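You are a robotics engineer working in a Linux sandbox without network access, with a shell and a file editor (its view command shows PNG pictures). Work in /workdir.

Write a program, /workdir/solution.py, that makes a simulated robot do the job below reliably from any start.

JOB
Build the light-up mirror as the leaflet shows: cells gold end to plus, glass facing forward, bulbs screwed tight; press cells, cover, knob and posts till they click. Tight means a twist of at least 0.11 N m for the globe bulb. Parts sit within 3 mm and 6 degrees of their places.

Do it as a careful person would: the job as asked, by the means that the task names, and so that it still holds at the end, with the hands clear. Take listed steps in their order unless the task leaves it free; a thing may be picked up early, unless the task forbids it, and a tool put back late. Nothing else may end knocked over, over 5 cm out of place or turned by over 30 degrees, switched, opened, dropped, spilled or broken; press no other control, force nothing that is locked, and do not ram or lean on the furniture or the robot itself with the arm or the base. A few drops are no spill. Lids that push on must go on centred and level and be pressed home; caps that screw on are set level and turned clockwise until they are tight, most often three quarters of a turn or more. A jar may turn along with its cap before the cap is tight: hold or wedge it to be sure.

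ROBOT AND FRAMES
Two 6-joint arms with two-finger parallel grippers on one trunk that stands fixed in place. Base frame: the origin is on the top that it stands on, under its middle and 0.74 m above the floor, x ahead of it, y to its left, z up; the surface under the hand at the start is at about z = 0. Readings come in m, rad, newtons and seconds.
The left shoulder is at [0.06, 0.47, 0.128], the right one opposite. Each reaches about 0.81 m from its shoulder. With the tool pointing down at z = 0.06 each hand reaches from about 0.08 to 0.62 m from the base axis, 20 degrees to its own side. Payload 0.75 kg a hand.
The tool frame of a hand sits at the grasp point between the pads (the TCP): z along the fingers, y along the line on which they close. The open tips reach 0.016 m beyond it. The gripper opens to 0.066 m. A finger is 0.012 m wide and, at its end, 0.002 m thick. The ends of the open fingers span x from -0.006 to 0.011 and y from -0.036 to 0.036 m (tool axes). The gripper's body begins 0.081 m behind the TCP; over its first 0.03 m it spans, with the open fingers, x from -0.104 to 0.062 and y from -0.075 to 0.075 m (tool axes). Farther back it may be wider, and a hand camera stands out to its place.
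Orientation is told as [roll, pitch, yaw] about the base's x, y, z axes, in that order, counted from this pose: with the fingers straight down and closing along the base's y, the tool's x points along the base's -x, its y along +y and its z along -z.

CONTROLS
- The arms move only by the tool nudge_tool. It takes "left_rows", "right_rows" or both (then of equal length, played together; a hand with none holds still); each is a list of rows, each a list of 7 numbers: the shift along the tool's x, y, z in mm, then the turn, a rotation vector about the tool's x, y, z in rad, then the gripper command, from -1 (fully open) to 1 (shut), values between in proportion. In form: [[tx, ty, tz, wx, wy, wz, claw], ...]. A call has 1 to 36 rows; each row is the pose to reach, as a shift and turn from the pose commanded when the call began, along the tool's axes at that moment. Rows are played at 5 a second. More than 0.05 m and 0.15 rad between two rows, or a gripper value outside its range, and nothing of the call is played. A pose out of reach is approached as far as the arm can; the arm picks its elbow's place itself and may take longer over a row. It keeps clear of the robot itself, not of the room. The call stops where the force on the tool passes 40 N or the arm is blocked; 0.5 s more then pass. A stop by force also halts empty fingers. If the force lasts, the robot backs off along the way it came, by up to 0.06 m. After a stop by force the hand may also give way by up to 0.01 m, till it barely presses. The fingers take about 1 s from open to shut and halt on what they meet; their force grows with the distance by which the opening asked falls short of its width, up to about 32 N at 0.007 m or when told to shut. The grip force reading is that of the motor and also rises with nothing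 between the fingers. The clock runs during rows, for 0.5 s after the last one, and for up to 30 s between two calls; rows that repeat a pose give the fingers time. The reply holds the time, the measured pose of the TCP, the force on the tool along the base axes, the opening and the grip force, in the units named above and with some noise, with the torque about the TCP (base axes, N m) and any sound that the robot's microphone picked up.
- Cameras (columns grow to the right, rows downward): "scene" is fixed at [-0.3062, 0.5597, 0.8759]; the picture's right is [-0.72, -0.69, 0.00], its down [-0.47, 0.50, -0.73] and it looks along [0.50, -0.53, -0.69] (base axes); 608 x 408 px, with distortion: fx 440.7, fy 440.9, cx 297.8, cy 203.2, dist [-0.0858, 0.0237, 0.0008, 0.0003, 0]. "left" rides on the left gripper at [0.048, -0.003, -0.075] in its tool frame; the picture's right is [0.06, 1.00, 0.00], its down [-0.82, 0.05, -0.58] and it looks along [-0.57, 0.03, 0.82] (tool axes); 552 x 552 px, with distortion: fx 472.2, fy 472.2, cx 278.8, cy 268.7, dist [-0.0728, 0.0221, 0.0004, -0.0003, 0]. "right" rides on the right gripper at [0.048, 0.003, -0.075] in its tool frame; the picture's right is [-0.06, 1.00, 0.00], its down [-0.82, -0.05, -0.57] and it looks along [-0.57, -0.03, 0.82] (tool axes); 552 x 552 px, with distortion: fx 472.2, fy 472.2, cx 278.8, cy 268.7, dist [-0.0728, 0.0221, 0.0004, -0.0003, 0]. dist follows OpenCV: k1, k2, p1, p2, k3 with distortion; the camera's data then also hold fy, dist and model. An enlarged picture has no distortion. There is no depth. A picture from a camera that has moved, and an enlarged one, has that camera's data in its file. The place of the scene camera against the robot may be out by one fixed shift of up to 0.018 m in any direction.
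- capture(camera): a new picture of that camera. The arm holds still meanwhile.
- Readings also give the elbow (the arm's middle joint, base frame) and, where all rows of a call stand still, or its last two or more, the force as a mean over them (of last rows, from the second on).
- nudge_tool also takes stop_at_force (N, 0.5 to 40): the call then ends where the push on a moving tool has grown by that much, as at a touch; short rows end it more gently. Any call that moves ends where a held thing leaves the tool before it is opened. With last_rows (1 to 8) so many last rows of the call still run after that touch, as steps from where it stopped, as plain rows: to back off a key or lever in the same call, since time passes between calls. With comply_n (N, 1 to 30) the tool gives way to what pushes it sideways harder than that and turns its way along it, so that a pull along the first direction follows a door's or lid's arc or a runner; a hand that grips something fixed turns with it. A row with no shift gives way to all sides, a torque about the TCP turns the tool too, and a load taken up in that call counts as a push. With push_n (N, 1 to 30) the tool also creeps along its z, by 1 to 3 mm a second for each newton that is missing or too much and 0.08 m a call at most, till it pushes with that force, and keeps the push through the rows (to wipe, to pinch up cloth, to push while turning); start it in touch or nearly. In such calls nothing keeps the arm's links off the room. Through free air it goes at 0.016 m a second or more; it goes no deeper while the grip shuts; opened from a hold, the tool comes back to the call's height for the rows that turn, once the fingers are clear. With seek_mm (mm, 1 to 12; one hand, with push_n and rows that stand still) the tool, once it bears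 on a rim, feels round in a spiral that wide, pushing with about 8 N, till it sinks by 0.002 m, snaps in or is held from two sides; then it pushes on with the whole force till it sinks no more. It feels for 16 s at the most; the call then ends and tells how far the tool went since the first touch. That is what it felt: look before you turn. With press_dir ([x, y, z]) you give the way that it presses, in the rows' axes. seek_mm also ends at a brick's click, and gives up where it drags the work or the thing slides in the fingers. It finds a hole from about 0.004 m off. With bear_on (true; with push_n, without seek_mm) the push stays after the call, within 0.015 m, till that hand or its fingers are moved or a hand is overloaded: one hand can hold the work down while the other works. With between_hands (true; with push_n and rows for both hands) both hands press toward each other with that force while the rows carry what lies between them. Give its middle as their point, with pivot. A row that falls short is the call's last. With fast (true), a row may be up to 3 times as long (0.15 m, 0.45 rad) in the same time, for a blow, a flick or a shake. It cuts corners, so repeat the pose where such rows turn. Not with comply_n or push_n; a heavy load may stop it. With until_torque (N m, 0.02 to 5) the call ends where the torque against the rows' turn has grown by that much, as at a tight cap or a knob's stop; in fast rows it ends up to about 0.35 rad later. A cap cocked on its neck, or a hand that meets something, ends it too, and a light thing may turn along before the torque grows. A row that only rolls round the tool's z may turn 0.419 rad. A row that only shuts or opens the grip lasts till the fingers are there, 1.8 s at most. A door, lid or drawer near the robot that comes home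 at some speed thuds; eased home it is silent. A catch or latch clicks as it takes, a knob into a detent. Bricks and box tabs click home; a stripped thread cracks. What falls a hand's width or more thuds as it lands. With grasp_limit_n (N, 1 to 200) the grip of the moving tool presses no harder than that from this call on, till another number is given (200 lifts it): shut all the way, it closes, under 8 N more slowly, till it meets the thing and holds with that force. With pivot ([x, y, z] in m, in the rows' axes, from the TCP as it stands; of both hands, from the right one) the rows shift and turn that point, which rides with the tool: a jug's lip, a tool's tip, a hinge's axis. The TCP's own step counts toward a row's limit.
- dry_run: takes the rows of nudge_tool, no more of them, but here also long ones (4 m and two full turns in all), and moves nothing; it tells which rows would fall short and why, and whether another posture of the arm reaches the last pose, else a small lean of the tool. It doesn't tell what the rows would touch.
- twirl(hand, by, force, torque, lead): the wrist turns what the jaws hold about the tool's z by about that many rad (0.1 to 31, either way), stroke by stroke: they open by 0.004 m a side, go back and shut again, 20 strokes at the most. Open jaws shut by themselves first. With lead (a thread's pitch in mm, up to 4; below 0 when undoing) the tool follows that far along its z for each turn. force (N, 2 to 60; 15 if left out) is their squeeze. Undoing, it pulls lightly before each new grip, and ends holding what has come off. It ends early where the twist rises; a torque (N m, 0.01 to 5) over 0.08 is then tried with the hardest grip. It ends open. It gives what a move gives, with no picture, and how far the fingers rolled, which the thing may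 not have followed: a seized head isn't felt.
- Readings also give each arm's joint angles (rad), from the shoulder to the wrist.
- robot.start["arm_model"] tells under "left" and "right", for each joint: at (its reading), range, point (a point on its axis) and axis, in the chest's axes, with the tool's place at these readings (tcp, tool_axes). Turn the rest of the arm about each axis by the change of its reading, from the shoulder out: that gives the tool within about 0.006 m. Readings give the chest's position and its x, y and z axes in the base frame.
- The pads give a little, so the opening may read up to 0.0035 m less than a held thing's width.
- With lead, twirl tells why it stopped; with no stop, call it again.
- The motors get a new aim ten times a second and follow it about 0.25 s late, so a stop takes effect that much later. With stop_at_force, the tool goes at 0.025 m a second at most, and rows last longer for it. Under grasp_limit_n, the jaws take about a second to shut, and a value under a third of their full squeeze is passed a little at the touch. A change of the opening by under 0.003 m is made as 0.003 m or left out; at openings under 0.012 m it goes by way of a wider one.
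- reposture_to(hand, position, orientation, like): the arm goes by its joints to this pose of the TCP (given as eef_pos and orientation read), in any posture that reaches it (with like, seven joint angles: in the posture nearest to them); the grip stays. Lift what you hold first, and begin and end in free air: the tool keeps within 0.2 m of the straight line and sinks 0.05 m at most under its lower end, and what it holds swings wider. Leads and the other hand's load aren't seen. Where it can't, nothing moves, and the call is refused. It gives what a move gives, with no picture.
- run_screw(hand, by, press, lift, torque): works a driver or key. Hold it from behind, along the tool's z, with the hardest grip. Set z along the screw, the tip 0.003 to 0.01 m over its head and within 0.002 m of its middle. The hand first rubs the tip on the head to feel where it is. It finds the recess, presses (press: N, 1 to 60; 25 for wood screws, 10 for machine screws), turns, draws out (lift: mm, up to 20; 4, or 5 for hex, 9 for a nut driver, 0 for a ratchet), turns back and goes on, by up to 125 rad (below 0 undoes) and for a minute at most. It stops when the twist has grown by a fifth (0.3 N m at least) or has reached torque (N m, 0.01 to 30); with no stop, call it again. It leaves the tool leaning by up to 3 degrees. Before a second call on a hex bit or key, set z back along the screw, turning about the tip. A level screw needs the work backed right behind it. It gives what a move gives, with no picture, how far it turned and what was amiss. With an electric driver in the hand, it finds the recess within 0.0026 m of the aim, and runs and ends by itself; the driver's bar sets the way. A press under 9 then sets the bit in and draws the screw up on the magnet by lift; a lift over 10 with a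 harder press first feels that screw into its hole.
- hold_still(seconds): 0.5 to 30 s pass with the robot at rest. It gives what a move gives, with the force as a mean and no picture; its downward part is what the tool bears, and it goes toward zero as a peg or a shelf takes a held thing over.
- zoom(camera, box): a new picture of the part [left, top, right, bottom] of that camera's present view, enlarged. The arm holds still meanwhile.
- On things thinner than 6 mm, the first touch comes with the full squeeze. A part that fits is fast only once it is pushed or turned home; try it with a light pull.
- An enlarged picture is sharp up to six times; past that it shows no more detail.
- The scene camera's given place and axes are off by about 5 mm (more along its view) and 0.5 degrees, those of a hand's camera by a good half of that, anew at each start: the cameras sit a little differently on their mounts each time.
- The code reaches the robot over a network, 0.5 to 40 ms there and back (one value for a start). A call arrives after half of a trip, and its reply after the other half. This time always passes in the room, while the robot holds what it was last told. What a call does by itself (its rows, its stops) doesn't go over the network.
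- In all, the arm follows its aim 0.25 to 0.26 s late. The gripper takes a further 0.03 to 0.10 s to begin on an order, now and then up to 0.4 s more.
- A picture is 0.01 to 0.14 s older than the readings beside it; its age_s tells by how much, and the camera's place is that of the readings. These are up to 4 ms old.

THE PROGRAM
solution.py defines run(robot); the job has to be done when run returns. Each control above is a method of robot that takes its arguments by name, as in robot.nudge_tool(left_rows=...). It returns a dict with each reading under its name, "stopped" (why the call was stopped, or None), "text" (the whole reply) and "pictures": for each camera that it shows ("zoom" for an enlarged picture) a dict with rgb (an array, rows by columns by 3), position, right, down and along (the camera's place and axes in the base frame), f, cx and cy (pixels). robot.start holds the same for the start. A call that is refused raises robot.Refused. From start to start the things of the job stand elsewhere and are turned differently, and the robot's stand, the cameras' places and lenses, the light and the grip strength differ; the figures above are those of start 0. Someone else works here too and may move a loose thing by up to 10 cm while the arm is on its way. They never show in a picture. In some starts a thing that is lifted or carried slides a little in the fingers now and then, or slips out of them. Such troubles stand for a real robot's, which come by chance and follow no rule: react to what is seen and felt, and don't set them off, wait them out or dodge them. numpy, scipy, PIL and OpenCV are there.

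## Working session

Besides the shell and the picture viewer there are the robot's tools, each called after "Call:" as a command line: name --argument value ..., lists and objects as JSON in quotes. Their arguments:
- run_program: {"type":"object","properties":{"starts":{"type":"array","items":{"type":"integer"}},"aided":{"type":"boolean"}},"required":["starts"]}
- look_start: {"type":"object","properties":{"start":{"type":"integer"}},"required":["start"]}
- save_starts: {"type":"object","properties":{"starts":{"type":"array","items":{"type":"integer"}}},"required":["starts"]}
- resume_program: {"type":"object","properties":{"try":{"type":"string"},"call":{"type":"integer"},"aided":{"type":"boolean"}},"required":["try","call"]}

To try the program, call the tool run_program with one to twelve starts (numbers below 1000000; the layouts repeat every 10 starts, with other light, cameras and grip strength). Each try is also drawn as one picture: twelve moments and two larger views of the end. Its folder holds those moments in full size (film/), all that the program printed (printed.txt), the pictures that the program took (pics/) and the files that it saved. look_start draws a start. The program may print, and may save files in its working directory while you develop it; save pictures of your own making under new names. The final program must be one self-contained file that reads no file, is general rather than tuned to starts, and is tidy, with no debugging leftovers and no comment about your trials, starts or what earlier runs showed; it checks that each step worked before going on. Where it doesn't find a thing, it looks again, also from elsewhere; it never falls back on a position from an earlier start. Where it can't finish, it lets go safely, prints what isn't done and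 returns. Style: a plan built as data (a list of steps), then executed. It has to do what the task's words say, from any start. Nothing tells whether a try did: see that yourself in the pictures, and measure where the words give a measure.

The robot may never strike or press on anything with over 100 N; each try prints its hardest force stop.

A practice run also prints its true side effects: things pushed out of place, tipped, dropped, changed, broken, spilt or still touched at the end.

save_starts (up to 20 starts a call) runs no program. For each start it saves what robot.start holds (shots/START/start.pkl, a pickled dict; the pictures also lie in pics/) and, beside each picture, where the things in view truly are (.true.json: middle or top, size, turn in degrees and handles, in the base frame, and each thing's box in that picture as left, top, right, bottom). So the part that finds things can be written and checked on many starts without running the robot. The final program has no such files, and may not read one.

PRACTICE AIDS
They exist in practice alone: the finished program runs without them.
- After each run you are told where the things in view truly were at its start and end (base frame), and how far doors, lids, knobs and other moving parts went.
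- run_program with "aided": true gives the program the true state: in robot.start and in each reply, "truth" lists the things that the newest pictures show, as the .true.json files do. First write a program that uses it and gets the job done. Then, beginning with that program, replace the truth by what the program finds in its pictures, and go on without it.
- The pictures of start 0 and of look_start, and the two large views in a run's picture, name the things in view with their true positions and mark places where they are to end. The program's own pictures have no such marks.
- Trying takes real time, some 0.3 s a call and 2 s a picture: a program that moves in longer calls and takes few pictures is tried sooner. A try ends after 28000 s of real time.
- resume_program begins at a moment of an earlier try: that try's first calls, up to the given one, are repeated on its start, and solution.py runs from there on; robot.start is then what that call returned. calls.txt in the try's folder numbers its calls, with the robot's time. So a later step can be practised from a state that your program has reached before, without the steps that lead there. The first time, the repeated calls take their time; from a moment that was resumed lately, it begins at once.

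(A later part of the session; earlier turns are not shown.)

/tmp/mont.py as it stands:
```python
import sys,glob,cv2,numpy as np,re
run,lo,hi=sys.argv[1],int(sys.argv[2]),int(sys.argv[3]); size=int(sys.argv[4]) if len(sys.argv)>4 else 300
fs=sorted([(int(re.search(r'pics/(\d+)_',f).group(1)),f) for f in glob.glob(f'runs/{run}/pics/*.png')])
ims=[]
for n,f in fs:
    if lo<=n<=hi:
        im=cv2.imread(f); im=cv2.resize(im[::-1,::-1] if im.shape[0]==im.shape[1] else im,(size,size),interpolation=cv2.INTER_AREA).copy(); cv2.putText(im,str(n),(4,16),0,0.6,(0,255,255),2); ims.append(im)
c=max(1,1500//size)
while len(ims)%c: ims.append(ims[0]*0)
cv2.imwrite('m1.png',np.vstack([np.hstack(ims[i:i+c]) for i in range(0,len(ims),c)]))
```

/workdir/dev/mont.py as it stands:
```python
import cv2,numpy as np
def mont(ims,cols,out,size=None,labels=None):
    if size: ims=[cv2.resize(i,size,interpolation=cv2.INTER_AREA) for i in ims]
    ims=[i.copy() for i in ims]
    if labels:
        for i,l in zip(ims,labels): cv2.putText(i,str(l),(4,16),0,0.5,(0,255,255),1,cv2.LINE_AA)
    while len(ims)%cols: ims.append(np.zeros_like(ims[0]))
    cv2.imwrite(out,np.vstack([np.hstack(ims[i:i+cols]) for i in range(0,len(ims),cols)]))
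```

```bash
cd /workdir; sed -n 457,700p src/s1_core.py
```

```text
    def _in_view(self, picture, thing, place, point_sets):
        """For each set of points of a thing at that place: which are in the picture and not hidden."""
        camera = picture.camera.pose
        points = apply(place, np.vstack(point_sets))
        local = apply(inverse(camera), points)
        free = (local[:, 2] > 30) & picture.shows(picture.project(local))
        bodies = [(place if t is thing else t.pose, t.shape.solids) for t in self.things if t.known or t is thing]
        bodies += [body for arm in self.arms if thing in self.things for body in arm.bodies(picture.camera)]
        free[free] = unhidden(camera[:3, 3], points[free], bodies)
        return split_like(point_sets, free)

    def visible(self, picture, thing, place):
        """A mask of the visible points of a thing's outline, and the rows and columns of its spots of each colour."""
        points, _ = thing.shape.outline(apply(inverse(place), picture.camera.pose[:3, 3]))
        outline, *masks = self._in_view(picture, thing, place, [points, *thing.shape.spots.values()])
        to_camera = inverse(picture.camera.pose) @ place
        return outline, {colour: tuple(picture.project(apply(to_camera, spots[mask])).astype(int).T[::-1])
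                         for (colour, spots), mask in zip(thing.shape.spots.items(), masks) if mask.any()}

    def balance(self, picture, thing):
        """Learns the camera's colour cast from a thing that has been fitted to the picture."""
        for colour, pixels in self.visible(picture, thing, thing.pose)[1].items():
            picture.camera.casts += list(picture.layers[pixels][:, 1:] - COLOURS[colour][:2])
        picture.cast = np.median(picture.camera.casts, axis=0)

    @staticmethod
    def trace(picture, thing, place, mask):
        """World points, pixels, normals and pixel lengths of the masked points of an outline."""
        camera = picture.camera.pose
        points, directions = thing.shape.outline(apply(inverse(place), camera[:3, 3]))
        to_camera = inverse(camera) @ place
        pixels = picture.project(apply(to_camera, points[mask]))
        along = picture.project(apply(to_camera, points[mask] + 0.1 * directions[mask])) - pixels
        length = norm(along, axis=1) + 1e-9
        normals = along[:, ::-1] * (-1, 1) / length[:, None]
        return apply(place, points[mask]), pixels, normals, length * 10 * thing.shape.step

    @staticmethod
    def _gradient(picture, points, normals):
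        """Pixels that each world point moves along its normal, per world motion."""
        camera = picture.camera.pose
        local = apply(inverse(camera), points)
        pull = np.c_[normals, -(normals * local[:, :2]).sum(1) / local[:, 2]] * picture.focal / local[:, 2:]
        pull = pull @ camera[:3, :3].T
        return np.c_[pull, np.cross(points, pull)]

    def _solve(self, picture, prior, terms):
        """One step of the iterated filter. Returns the covariance that goes with the new mean."""
        count = len(prior)
        total, pull = np.zeros((count, count)), np.zeros(count)
        for thing, points, gradient, misses, weights in terms:
            relative = thing.locate()[1] - picture.camera.locate()[1]
            information = gradient.T @ (gradient * weights[:, None])
            to_world = adjoint(pose(points.mean(0)))
            floor = to_world @ np.diag(spread(0.08, 0.08) ** 2) @ to_world.T
            temper = np.linalg.inv(np.eye(6) + information @ floor)
            total += relative.T @ temper @ information @ relative
            pull += relative.T @ temper @ gradient.T @ (weights * misses)
        cov = np.linalg.solve(np.eye(count) + self.belief.cov @ total, self.belief.cov)
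        self.belief.mean = prior + cov @ (pull + total @ (self.belief.mean - prior))
        return (cov + cov.T) / 2

    def _align(self, picture, things, prior, widest):
        """Draws the outlines onto the picture's edges, within an ever narrower band."""
        cov, masks, bands = self.belief.cov, {}, {}
        for turn in range(9):
            terms = []
            for thing in things:
                place, jacobian = thing.locate()
                if turn in (0, 4):
                    masks[thing] = self.visible(picture, thing, place)[0]
                if masks[thing].sum() < 8:
                    continue
                points, pixels, normals, lengths = self.trace(picture, thing, place, masks[thing])
                gradient = self._gradient(picture, points, normals)
                if thing not in bands:
                    relative = jacobian - picture.camera.locate()[1]
                    doubt = (gradient @ (relative @ self.belief.cov @ relative.T) * gradient).sum(1)
                    bands[thing] = np.clip(1.3 * np.sqrt(doubt.mean()), 1.5, widest)
                band = bands[thing] ** max(0, 1 - turn / 7)
                offsets, strengths = picture.edges(pixels, normals, int(2.5 * band) + 1)
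                shares = strengths * np.exp(-0.5 * (offsets / band) ** 2)
                trust = shares.sum(1) / (shares.sum(1) + 0.01)
                misses = (shares * offsets).sum(1) / (shares.sum(1) + 1e-12)
                terms.append((thing, points, gradient, misses, trust * (lengths / 4).clip(0, 1) / (4 * band ** 2)))
            cov = self._solve(picture, prior, terms)
        return cov

    def judge(self, picture, thing):
        place = thing.pose
        outline, spots = self.visible(picture, thing, place)
        if outline.sum() < 8:
            return Sight()
        _, pixels, normals, lengths = self.trace(picture, thing, place, outline)
        offsets, strengths = picture.edges(pixels, normals, 2)
        slack = max(1.3, 0.4 * np.percentile(lengths, 80) / thing.shape.step)
        hits = ((abs(offsets) < slack) & (strengths > 0)).any(1)
        matches = [match for colour, pixels in spots.items() for match in picture.colour_map(colour)[pixels]]
        return Sight(lengths.sum(), lengths @ hits / lengths.sum(), np.mean(matches) if len(matches) > 3 else 1.0)

    def fit(self, picture, things=None, start=None, widest=14):
        """Corrects the belief by the things that the picture bears out, and tells how well it shows each."""
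        things = [t for t in things or self.things if t.known]
        prior, sights = self.belief.mean.copy(), {}
        things = [t for t in things if self.visible(picture, t, t.pose)[0].sum() >= 8]
        while things:
            self.belief.mean = (prior if start is None else start).copy()
            cov = self._align(picture, things, prior, widest)
            sights.update({t: self.judge(picture, t) for t in things})
            if all(sights[t].good for t in things):
                self.belief.cov = cov
                break
            things = [t for t in things if sights[t].good]
            self.belief.mean = prior.copy()
        return defaultdict(Sight, sights)

    def look(self, camera, focus=None, span=None):
        return self.fit(self.snap(camera, focus, span))

    def search(self, picture, things, plane, reach, angles, step):
        """The likeliest motions of a group of things along the x-y plane of the frame plane."""
        slack = step * picture.focal / max(apply(inverse(picture.camera.pose), plane[:3, 3])[2], 60)
        colours = sorted({colour for thing in things for colour in thing.shape.spots})
        maps = picture.maps(slack, colours)
        shifts = grid(reach, step)
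        found = []
        for angle in angles:
            motion = plane @ turned(Z, angle) @ inverse(plane)
            probes = self.probes(picture, [(thing, motion @ thing.pose) for thing in things], colours)
            scores = picture.scores(maps, probes, shifts @ plane[:3, :3].T) / max(probes[:, 4].sum(), 1)
            for _ in range(2 if len(angles) > 1 else 4):
                best = scores.argmax()
                found.append((scores[best], plane @ pose(shifts[best], Z * angle) @ inverse(plane)))
                scores[norm(shifts - shifts[best], axis=1) < 4 * step] = 0
        return [motion for _, motion in sorted(found, key=first, reverse=True)]

    def probes(self, picture, placed, colours, others=()):
        """A thinned set of the points that things would show at these places, behind other bodies:
        rows of world point, number of its map and weight. The weights sum to the pixels of outline in view."""
        eye = picture.camera.pose[:3, 3]
        bodies = [(place, thing.shape.solids) for thing, place in placed] + list(others)
        edges, spots = [], [np.zeros((0, 5))]
        for thing, place in placed:
            sets = [thing.shape.outline(apply(inverse(place), eye))[0], *thing.shape.spots.values()]
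            masks = split_like(sets, unhidden(eye, apply(place, np.vstack(sets)), bodies))
            points, _, normals, lengths = self.trace(picture, thing, place, masks[0])
            edges.append(np.c_[points, np.round(np.arctan2(*normals.T[::-1]) * 8 / np.pi) % 8, lengths])
            for colour, own, mask in zip(thing.shape.spots, sets[1:], masks[1:]):
                spots.append(np.c_[apply(place, own), np.tile((8 + colours.index(colour), 1), (len(own), 1))][mask])
        edges, spots = np.vstack(edges), np.vstack(spots)
        probes = []
        for group, count, share in ((edges, 170, 0.65), (spots, 50, 0.35)):
            group = group[::len(group) // count + 1]
            probes.append(np.c_[group[:, :4], group[:, 4] * share * edges[:, 4].sum() / max(group[:, 4].sum(), 1)])
        return np.vstack(probes)

    def _mean_for(self, picture, things, motion):
        """The likeliest errors with which the things would appear as if they had made that motion."""
        prior = self.belief.mean.copy()
        to_camera = inverse(picture.camera.pose) @ motion
        marks = {t: t.shape.corners()[::len(t.shape.corners()) // 16 + 1] for t in things}
        aims = {t: picture.project(apply(to_camera @ t.pose, marks[t])) for t in things}
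        for _ in range(4):
            terms = []
            for thing in things:
                points = apply(thing.pose, marks[thing])
                misses = aims[thing] - picture.project(apply(inverse(picture.camera.pose), points))
                points, normals = points.repeat(2, 0), np.tile(np.eye(2), (len(points), 1))
                weights = picture.shows(aims[thing]).repeat(2) / 4.0
                terms.append((thing, points, self._gradient(picture, points, normals), misses.ravel(), weights))
            self._solve(picture, prior, terms)
        mean, self.belief.mean = self.belief.mean, prior
        return mean

    def remember(self, thing):
        """A function that brings back what is believed now, with the present place of thing."""
        mean, cov, anchor, parent = self.belief.mean.copy(), self.belief.cov.copy(), thing.link.anchor, thing.parent

        def bring_back():
            self.belief.mean, self.belief.cov, thing.link.anchor, thing.parent = mean.copy(), cov.copy(), anchor, parent
        return bring_back

    def acquire(self, picture, things, plane, reach, angles, step, deviation=None, bar=0.0):
        """Searches for a group of things and tells the quality of the match, or 0 if none is above bar.
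        With a deviation (in the axes of plane), the first of them is taken to have moved;
        without, the miss is put down to the errors of arm and camera."""
        chief, place, was_known = things[0], things[0].pose, [t.known for t in things]
        for thing in things:
            thing.known = True
        undo, results = self.remember(chief), []
        tried = [apply(place, chief.shape.corners())] if bar else []
        for motion in self.search(picture, things, plane, reach, angles, step):
            marks = apply(motion @ place, chief.shape.corners())
            if len(tried) == 4 or any(abs(marks - other).max() < 1.5 * step for other in tried):
                continue
            tried.append(marks)
            if deviation is None:
                sights = self.fit(picture, things, self._mean_for(picture, things, motion), widest=7)
            else:
                chief.hang(chief.parent, motion @ place, deviation, motion @ plane)
                sights = self.fit(picture, things, widest=7)
            if sights[chief].good:
                quality = np.average([sights[t].quality for t in things], weights=[sights[t].length for t in things])
                results += [(quality, self.remember(chief))] if quality > bar else []
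            undo()
        if not results:
            for thing, known in zip(things, was_known):
                thing.known = known
        quality, adopt = max(results, key=first, default=(0, undo))
        adopt()
        return quality

    def follow(self, picture, thing, plane):
        """Fits the picture. If it shows thing poorly, tries whether that has slid along the y of plane,
        and then whether it has moved in that plane in any way."""
        sights = self.fit(picture)
        searches = (0.85, (0, 24), np.zeros(1), 1), (0.68, 20, np.arange(-24, 25, 3) * DEG, 2.5)
        for enough, reach, angles, doubt in searches:
            old, undo = sights[thing], self.remember(thing)
            if old.length < 40 or old.edges > enough:
                break
            self.acquire(picture, [thing], plane, reach, angles, 2, doubt * SLIDE, max(0.5, old.quality + 0.08))
            new = self.judge(picture, thing)
            if new.quality > 0.5 and new.length * (new.edges - 0.3) > 1.2 * old.length * (old.edges - 0.3):
                sights[thing] = new
            else:
                undo()
        return sights

    def _slip(self, picture, thing, axes, step, counts):
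        """Tries a thing at these counts of a small step (shift and turn, in axes) from where it is believed, going
        only by the edges that a step moves. Gives the best pose, and by how much it is more than clearly better."""
        tallies = [(-1e6, 0, 0, None)]
        for count in counts:
            place = axes @ pose(count * step[:3], count * step[3:]) @ inverse(axes) @ thing.pose
            if (outline := self.visible(picture, thing, place)[0]).sum() >= 8:
                points, pixels, normals, lengths = self.trace(picture, thing, place, outline)
                moved = abs(self._gradient(picture, points, normals) @ adjoint(axes) @ step)
                telling = lengths * (moved * norm(points - picture.camera.pose[:3, 3], axis=1) > 0.35 * picture.focal)
                offsets, strengths = picture.edges(pixels, normals, 4)
                hits = ((abs(offsets) < np.maximum(1.3, 0.65 * moved)[:, None]) & (strengths > 0)).any(1)
                tallies.append((telling @ (hits - 0.5), telling.sum(), count, place))
        score, length, _, place = max(tallies, key=first)
        nearby = max(tally[0] for tally in tallies if abs(tally[2]) < 3)
```

```bash
cd /workdir; grep -n '#\|slip\|hover' runs/044_start124/dbg.txt | sed -n 25,75p | cut -c1-220; cat dev/txt.sh; cat dev/see.py
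```

```text
28:  #25 r acquire bulb tray 0.87 4s bulb t:1301/0.82/0.98 cell:296/0.98/0.83 cell:279/0.99/0.85 cover:1009/0.96/1.00 knob:300/0.79/0.98 bulb:134/0.92/0.85 bulb:135/0.99/0.89 bulb:117/0.81/1.00 bulb:118/0.89/1.00
29:  #26 r  plinth:54/0.64/1.00 bulb t:1300/0.91/1.00 cell:296/0.98/0.85 cell:279/0.99/0.88 cover:1011/0.97/1.00 knob:302/0.83/0.97 bulb:134/0.94/0.85 bulb:135/1.00/0.90 bulb:115/0.85/1.00 bulb:116/0.86/1.00
30:  #27 r  plinth:608/0.17/0.98! bulb t:804/0.33/0.43! frame :114/0.22/1.00! cell:268/0.34/0.13! cell:300/0.31/0.16! cover:780/0.37/0.48! knob:161/0.09/0.54! bulb:137/0.19/0.59! bulb:153/0.07/0.58! bulb:119/0.27/0.31! b
31:  #28 r acquire bulb tray 0.87 8s bulb t:1090/0.98/0.97 cell:268/0.98/0.69 cell:298/0.96/0.78 cover:785/0.76/1.00 knob:150/0.81/0.78 bulb:136/0.93/0.96 bulb:150/1.00/0.96 bulb:90/0.95/1.00 bulb:168/1.00/0.98
32:  #29 r  plinth:888/0.87/0.98 bulb t:858/0.97/0.98 frame :53/1.00/1.00 cell:268/0.99/0.70 cell:298/0.97/0.79 cover:785/0.82/1.00 knob:150/0.87/0.78 bulb:136/0.93/0.96 bulb:150/1.00/0.96 bulb:90/0.95/1.00 bulb:169/1.00
35:  #30 r  plinth:2283/0.28/0.67! bulb t:317/0.34/1.00! frame :422/0.18/0.91! post:482/0.29/1.00! mirror:70/0.20/1.00! rail:940/0.16/0.97!
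36:  #31 r acquire plinth 0.47 2s plinth:2234/0.60/0.62
37:  #32 r  plinth:2246/0.61/0.62 bulb t:336/0.02/0.00! frame :455/0.54/0.76 post:364/0.48/1.00 mirror:42/0.72/1.00 rail:896/0.33/1.00! magnif:162/0.70/1.00
38:  #33 r  plinth:2635/0.25/0.91! frame :466/0.52/1.00 post:81/0.03/1.00! rail:614/0.35/1.00!
39:  #34 r acquire plinth 0.00 2s plinth:2621/0.15/0.90!
40:  #35 r  plinth:2635/0.25/0.91! frame :466/0.52/1.00 post:81/0.03/1.00! rail:614/0.35/1.00!
41:  #36 r  plinth:2521/0.18/0.71!
42:  #37 r acquire plinth 0.66 1s plinth:2341/0.66/1.00
43:  #38 r  plinth:2348/0.73/1.00
44:  #39 r  plinth:2762/0.23/0.76! frame :338/0.59/0.62 post:421/0.65/1.00 post:103/0.64/1.00 rail:1076/0.26/0.99! magnif:555/0.31/0.38!
45:  #40 r acquire plinth 0.00 1s plinth:2749/0.15/0.82!
46:  #41 r  plinth:2762/0.23/0.76! frame :338/0.59/0.62 post:421/0.65/1.00 post:103/0.64/1.00 rail:1076/0.26/0.99! magnif:555/0.31/0.38!
47:  #42 r  plinth:57/0.62/1.00 bulb t:1267/0.45/0.84 cell:282/0.58/0.49 cell:261/0.45/0.36! cover:936/0.32/1.00! knob:282/0.23/0.70! bulb:125/0.37/0.99! bulb:125/0.35/1.00! bulb:117/0.28/1.00! bulb:117/0.37/1.00!
48:  #43 r acquire bulb tray 0.73 6s bulb t:1293/0.54/0.98 cell:294/0.98/0.84 cell:278/0.99/0.87 cover:1016/0.89/1.00 knob:300/0.78/0.98 bulb:133/0.91/0.87 bulb:135/0.99/0.88 bulb:117/0.52/1.00 bulb:120/0.50/1.00
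49:  #44 r  plinth:53/0.69/1.00 bulb t:1294/0.81/1.00 cell:295/0.98/0.83 cell:279/0.98/0.84 cover:1011/0.98/1.00 knob:300/0.78/0.98 bulb:134/0.91/0.87 bulb:135/0.99/0.89 bulb:117/0.82/1.00 bulb:118/0.82/1.00
50:  #45 r  plinth:618/0.17/0.96! bulb t:1042/0.47/0.41 frame :117/0.17/1.00! cell:266/0.33/0.14! cell:297/0.32/0.17! cover:774/0.36/0.42! knob:171/0.10/0.55! bulb:136/0.21/0.57! bulb:151/0.06/0.58! bulb:109/0.22/0.28! b
51:  #46 r acquire bulb tray 0.86 5s bulb t:1119/0.97/0.95 cell:267/0.98/0.71 cell:297/0.94/0.80 cover:783/0.74/1.00 knob:163/0.80/0.80 bulb:135/0.93/0.96 bulb:149/1.00/0.97 bulb:85/0.97/1.00 bulb:168/1.00/1.00
52:  #47 r  plinth:880/0.84/0.99 bulb t:1120/0.97/0.96 frame :45/1.00/1.00 cell:268/0.98/0.71 cell:297/0.93/0.81 cover:784/0.81/1.00 knob:163/0.86/0.79 bulb:135/0.92/0.96 bulb:150/1.00/0.97 bulb:83/0.95/1.00 bulb:168/1.0
55:  #48 r  plinth:2297/0.33/0.68! bulb t:315/0.35/1.00! frame :427/0.22/0.83! post:480/0.24/1.00! mirror:70/0.20/1.00! rail:957/0.15/0.94!
56:  #49 r acquire plinth 0.46 2s plinth:2248/0.60/0.62
57:  #50 r  plinth:2249/0.61/0.62 bulb t:339/0.00/0.00! frame :456/0.56/0.79 post:364/0.47/1.00 mirror:42/0.77/1.00 rail:900/0.33/1.00! magnif:171/0.65/1.00
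58:  #51 r  plinth:2646/0.25/0.91! frame :480/0.54/1.00 post:96/0.23/1.00! rail:655/0.38/1.00!
59:  #52 r acquire plinth 0.00 2s plinth:2636/0.16/0.91!
60:  #53 r  plinth:2646/0.25/0.91! frame :480/0.54/1.00 post:96/0.23/1.00! rail:655/0.38/1.00!
61:  #54 r  plinth:2506/0.22/0.71!
62:  #55 r acquire plinth 0.65 1s plinth:2339/0.65/1.00
63:  #56 r  plinth:2337/0.74/1.00
64:  #57 r  plinth:2762/0.24/0.77! frame :338/0.26/0.67! post:420/0.63/1.00 post:103/0.61/1.00 rail:1080/0.30/0.97! magnif:553/0.33/0.33!
65:  #58 r acquire plinth 0.41 2s plinth:2841/0.42/0.98
66:  #59 r  plinth:2846/0.43/0.98 frame :359/0.60/0.84 post:381/0.27/1.00! post:275/0.74/1.00 rail:1113/0.55/0.89 magnif:490/0.71/0.71
67:  #60 r  plinth:102/0.65/1.00 bulb t:1329/0.50/0.99 cell:287/0.57/0.62 cell:290/0.50/0.52 cover:1004/0.45/1.00 knob:292/0.31/0.76! bulb:128/0.31/0.98! bulb:128/0.28/0.98! bulb:120/0.55/0.98 bulb:121/0.38/1.00!
68:  #61 r acquire bulb tray 0.68 5s bulb t:1300/0.50/1.00 cell:294/0.98/0.88 cell:298/0.58/0.63 cover:1032/0.87/1.00 knob:301/0.61/0.94 bulb:132/0.96/0.87 bulb:133/0.96/0.93 bulb:119/0.61/1.00 bulb:123/0.86/1.00
69:  #62 r  plinth:101/0.47/1.00 bulb t:1293/0.55/0.99 cell:294/0.97/0.90 cell:299/0.63/0.66 cover:1037/0.90/1.00 knob:303/0.67/0.96 bulb:133/0.96/0.88 bulb:134/0.95/0.89 bulb:119/0.64/1.00 bulb:122/0.86/1.00
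70:  #63 r  plinth:822/0.15/0.92! bulb t:1058/0.54/0.59 frame :106/0.02/1.00! cell:266/0.34/0.14! cell:297/0.33/0.18! cover:772/0.52/0.51 knob:157/0.03/0.56! bulb:136/0.15/0.39! bulb:151/0.05/0.50! bulb:91/0.35/1.00! bul
71:  #64 r acquire bulb tray 0.68 8s bulb t:1094/0.65/0.92 cell:264/0.99/0.71 cell:294/0.97/0.83 cover:776/0.82/1.00 knob:110/0.49/0.85 bulb:132/0.51/1.00 bulb:147/0.87/0.99 bulb:78/0.03/1.00! bulb:163/0.28/1.00!
72:  #65 r  plinth:1105/0.79/0.98 bulb t:1094/0.95/0.91 frame :68/0.72/1.00 cell:265/0.97/0.70 cell:297/0.96/0.81 cover:866/0.79/1.00 knob:111/0.60/0.85 bulb:134/0.89/0.96 bulb:149/1.00/0.98 bulb:79/0.89/1.00 bulb:166/0.
77:  #66 r  plinth:1904/0.50/0.99 bulb t:293/0.07/1.00! cell:650/0.48/0.74 cover:718/0.60/1.00 bulb:197/0.12/1.00!
78:  #67 r acquire cell 0.58 1s cell:673/0.64/0.85
82:  #68 r  plinth:685/0.62/1.00 bulb t:172/0.00/0.80! cell:753/0.54/0.81 cover:387/0.44/1.00 bulb:104/0.36/1.00!
85:  #69 r  plinth:214/0.86/1.00 cell:698/0.55/0.74 cover:447/0.55/1.00 bulb:108/0.20/1.00!
87:  #70 r  plinth:1011/0.39/1.00! frame :171/0.36/0.13! cell:704/0.70/0.62 rail:574/0.11/1.00! magnif:176/0.09/1.00!
89:  #71 s  plinth:1953/0.90/0.92 bulb t:412/0.98/0.83 cell:125/0.44/0.20! cover:393/0.78/1.00 post:881/0.96/1.00 mirror:27/1.00/1.00! rail:1240/0.75/0.94 magnif:139/0.88/0.95
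90:  #72 l  plinth:2494/0.72/0.77 bulb t:104/0.32/1.00! frame :312/0.99/0.86 cell:259/0.27/0.03! rail:809/0.99/0.82
92:  #73 l  plinth:2557/0.68/0.73 cell:515/0.26/0.02!
93:  #74 l  plinth:2179/0.82/0.65 cell:201/0.21/0.13! rail:1388/0.93/1.00
95:  #75 l  plinth:2737/0.85/0.64 cell:414/0.22/0.21!
#!/bin/sh
# txt.sh RUN [from-pattern] : dbg text without picture lines
f=$(ls -d /workdir/runs/$1* | head -1)/dbg.txt
sed -n "/${2:-==}/,\$p" $f | grep -v '^  #' | grep -v '^  File\|^    [ a-zA-Z~^]\|^Traceback' | sed 's/  */ /g' | cut -c1-${3:-150}
import sys, pickle, cv2, numpy as np
sys.path.insert(0,'/workdir/dev')
from mont import mont
def load(run):
    import glob
    d=glob.glob(f'/workdir/runs/{run}*')[0] if '/' not in run else run
    return {e['n']:e for e in pickle.load(open(d+'/log.pkl','rb'))}
def img(e,raw=False):
    if raw:
        im=cv2.imdecode(e['raw'],1)[...,::-1]
        return im.copy() if e['cam']=='scene' else im[::-1,::-1].copy()
    return cv2.imdecode(e['over'],1)
if __name__=='__main__':
    L=load(sys.argv[1]); ims=[];labs=[]
    cols=int(sys.argv[2]); size=int(sys.argv[3])
    for a in sys.argv[4:]:
        raw=a.endswith('r'); n=int(a.rstrip('r'))
        im=img(L[n],raw); h,w=im.shape[:2]; s=size/max(h,w)
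        im=cv2.resize(im,None,fx=s,fy=s,interpolation=cv2.INTER_AREA if s<1 else cv2.INTER_CUBIC)
        o=np.zeros((size,size,3),np.uint8); o[:im.shape[0],:im.shape[1]]=im[:size,:size]
        cv2.putText(o,a,(4,16),0,0.55,(0,255,255),2); ims.append(o)
    while len(ims)%cols: ims.append(np.zeros_like(ims[0]))
    cv2.imwrite('/workdir/m1.png',np.vstack([np.hstack(ims[i:i+cols]) for i in range(0,len(ims),cols)]))
```

```bash
cd /workdir; head -76 runs/044_start124/dbg.txt | cut -c1-200 | grep -v '#[3-6][0-9]'; python dev/see.py 044_start124 4 375 13 14 15 16 17 18 19 20 21 22 23 24; sed -n 700,730p src/s1_core.py
```

```text
  #1 s acquire plinth 1.00 3s plinth:1116/1.00/1.00
  #2 s acquire bulb tray 0.91 6s bulb t:553/0.98/0.98 cell:99/0.98/0.80 cell:95/1.00/0.74 cover:343/0.96/1.00 knob:83/0.97/1.00 bulb:46/0.86/0.52 bulb:44/0.75/0.77 bulb:45/0.80/0.87 bulb:42/0.76/1.00
  #3 s acquire frame tray 0.89 5s frame :408/1.00/1.00 post:341/0.73/1.00 post:343/0.89/1.00 mirror:352/0.95/1.00 rail:743/0.89/0.96 magnif:146/0.92/0.93
calibration 2.00 [-2.6  1.4 -0.5] x1 next 1.53 [ 0.8 -1.3  9.8]
  #4 l  plinth:2475/0.39/0.92! frame :321/0.20/1.00! rail:28/1.00/1.00!
  #5 l acquire plinth 0.88 2s plinth:2456/0.88/1.00
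  #6 l  plinth:2457/0.87/1.00 frame :570/1.00/1.00 rail:400/0.99/1.00
  #7 l  plinth:2712/0.83/1.00
  #8 l  plinth:2633/0.87/0.67 bulb t:534/0.67/1.00 frame :69/1.00/1.00 cover:706/0.54/1.00
  #9 l  plinth:3083/0.85/0.95 bulb t:520/0.97/0.99 cell:197/0.90/0.61 cell:149/0.96/0.45 cover:403/0.77/1.00 knob:103/0.92/0.82 bulb:96/0.97/0.80 bulb:79/0.93/1.00 bulb:92/0.97/1.00 bulb:82/0.92/1.00
  #10 l  plinth:1663/0.80/1.00 bulb t:117/1.00/1.00 frame :869/0.91/1.00 cell:60/0.90/0.30 post:1011/0.94/1.00 post:359/0.92/1.00 mirror:909/0.77/1.00 rail:1119/0.97/0.88 magnif:377/0.73/0.88
  #11 l  plinth:1162/0.80/1.00 bulb t:120/1.00/1.00 frame :763/1.00/1.00 cover:284/0.71/1.00 post:723/0.96/1.00 post:1033/0.92/1.00 mirror:707/0.84/1.00 rail:1139/0.95/0.83 magnif:383/0.88/0.86
learnt left [0.87 0.83 0.87 0.85 0.91 1.  ] [ 0.05  0.33 -0.34 -0.07  1.3   5.42] [ 0.07  1.03 -0.05 -0.   -0.    0.  ] [-2.42  1.17 -0.49 -0.08  0.05 -0.  ] cast [-0.    0.01] [-0.01 -0.  ]
calibration 2.00 [-2.3  1.5 -8.1] x1 next 1.23 [-2.6  2.9  5.9]
  #12 r  plinth:2281/0.32/0.62! bulb t:330/0.38/1.00! frame :429/0.25/0.73! post:479/0.28/1.00! mirror:70/0.20/1.00! rail:943/0.15/0.94!
  #13 r acquire plinth 0.45 1s plinth:2246/0.60/0.58
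  #14 r  plinth:2253/0.59/0.58 bulb t:336/0.01/0.00! frame :454/0.54/0.84 post:363/0.43/1.00 mirror:43/0.63/1.00 rail:893/0.33/1.00! magnif:142/0.58/1.00
  #15 r  plinth:2641/0.24/0.87! frame :475/0.58/1.00 post:85/0.13/1.00! rail:638/0.40/1.00!
  #16 r acquire plinth 0.00 1s plinth:2631/0.14/0.87!
  #17 r  plinth:2641/0.24/0.87! frame :475/0.58/1.00 post:85/0.13/1.00! rail:638/0.40/1.00!
  #18 r  plinth:2526/0.20/0.71!
  #19 r acquire plinth 0.62 1s plinth:2339/0.62/1.00
  #20 r  plinth:2342/0.75/1.00
  #21 r  plinth:2770/0.24/0.75! frame :336/0.19/0.67! post:420/0.63/1.00 post:207/0.61/1.00 rail:1082/0.28/0.97! magnif:553/0.31/0.35!
  #22 r acquire plinth 0.00 1s plinth:2748/0.15/0.80!
  #23 r  plinth:2770/0.24/0.75! frame :336/0.19/0.67! post:420/0.63/1.00 post:207/0.61/1.00 rail:1082/0.28/0.97! magnif:553/0.31/0.35!
  #24 r  plinth:57/0.67/1.00 bulb t:1266/0.44/0.84 cell:281/0.54/0.54 cell:263/0.49/0.35! cover:938/0.44/1.00 knob:283/0.25/0.68! bulb:126/0.33/0.97! bulb:125/0.24/0.99! bulb:117/0.22/0.98! bulb:117/0
  #25 r acquire bulb tray 0.87 4s bulb t:1301/0.82/0.98 cell:296/0.98/0.83 cell:279/0.99/0.85 cover:1009/0.96/1.00 knob:300/0.79/0.98 bulb:134/0.92/0.85 bulb:135/0.99/0.89 bulb:117/0.81/1.00 bulb:118/
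  #26 r  plinth:54/0.64/1.00 bulb t:1300/0.91/1.00 cell:296/0.98/0.85 cell:279/0.99/0.88 cover:1011/0.97/1.00 knob:302/0.83/0.97 bulb:134/0.94/0.85 bulb:135/1.00/0.90 bulb:115/0.85/1.00 bulb:116/0.86/
  #27 r  plinth:608/0.17/0.98! bulb t:804/0.33/0.43! frame :114/0.22/1.00! cell:268/0.34/0.13! cell:300/0.31/0.16! cover:780/0.37/0.48! knob:161/0.09/0.54! bulb:137/0.19/0.59! bulb:153/0.07/0.58! bulb
  #28 r acquire bulb tray 0.87 8s bulb t:1090/0.98/0.97 cell:268/0.98/0.69 cell:298/0.96/0.78 cover:785/0.76/1.00 knob:150/0.81/0.78 bulb:136/0.93/0.96 bulb:150/1.00/0.96 bulb:90/0.95/1.00 bulb:168/1.
  #29 r  plinth:888/0.87/0.98 bulb t:858/0.97/0.98 frame :53/1.00/1.00 cell:268/0.99/0.70 cell:298/0.97/0.79 cover:785/0.82/1.00 knob:150/0.87/0.78 bulb:136/0.93/0.96 bulb:150/1.00/0.96 bulb:90/0.95/1
learnt right [0.59 0.24 0.75 0.24 0.91 0.97] [ 0.38 -1.41  2.04 -5.06 -1.16  0.1 ] [-1.32  9.29  4.35 -0.   -0.    0.  ] [-3.19  1.24 -8.31  0.08  0.4   0.31] cast [-0.01  0.01] [-0.01 -0.  ]
calibration 2.00 [-2.3  1.5 -8.1] x1 next 1.57 [ 2.  -2.   5.5]
learnt right [0.61 0.25 0.73 0.23 0.81 0.97] [ 0.4  -1.74  2.26 -5.02 -1.41  0.26] [-0.89  9.56  4.16 -0.    0.    0.01] [-3.18  1.3  -8.3   0.11  0.4   0.33] cast [-0.01  0.01] [-0.01 -0.  ]
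calibration 2.00 [-2.4  1.5 -8.1] x1 next 1.52 [ 1.8 -2.   5.4]
learnt right [0.61 0.25 0.74 0.43 0.55 0.95] [ 0.46 -2.36  3.96 -5.18 -2.85 -0.02] [-0.86  7.09 12.07 -0.01  0.02  0.  ] [-2.91  1.92 -8.54  0.45  0.27  0.34] cast [-0.01  0.01] [-0.01 -0.  ]
[([178.3,  -9. ,   0. ,  -0. ,   0. ,   0.3]), ([ 184. , -269.5,    0. ,   -0. ,   -0. ,   -4.4]), ([140.5, 229.6,   0. ,  -0. ,  -0. ,  -3.7])]
== 0 cell press call 103 285.4
grasp right 0/0 1.08 36 [  -0.     2.5   12.   127.3 -127.3   -0. ] [-9.5 62.  15.   0.   0.   0. ]
        nearby = max(tally[0] for tally in tallies if abs(tally[2]) < 3)
        return min(score - 0.1 * length, score - nearby - 0.15 * length - 10), place

    def follow_held(self, picture, thing, pads):
        """Fits a picture of a thing that may have slid, sagged or swung between the pads."""
        sights = self.follow(picture, thing, pads)
        slips = [self._slip(picture, thing, pose(), np.r_[-Z, 0 * Z], range(-1, 36))]
        if not sights[thing].sure:
            radius = int(norm(apply(inverse(pads) @ thing.pose, thing.shape.corners())[:, :2], axis=1).max())
            slips.append(self._slip(picture, thing, pads, np.r_[0 * Z, Z / radius], range(-radius // 2, radius // 2)))
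        gain, place = max(slips, key=first)
        if gain > 0:
            note("slip", gain, show(inverse(pads) @ place @ inverse(thing.pose) @ pads))
            thing.hang(thing.parent, place, 2 * SLIDE, pads)
            sights = self.fit(picture)
        return sights


class Hunt:
    """The search, in several pictures at once, for a part that may lie in any way."""

    def __init__(self, cell, part):
        self.cell, self.vision, self.part, self.chance = cell, cell.vision, part, cell.chance
        self.colours, self.views, self.maps = list(part.shape.spots), [], []
        self.points = part.shape.outline(AFAR)[0][::3]

    @property
    def nests(self):
        """The places made for the part, but for those in which another of its kind sits."""
        others = [t.pose for t in self.cell.things if t.name == self.part.name and t is not self.part]
        nests = [host.pose @ place for host, place in self.cell.nests[self.part.name]]
```

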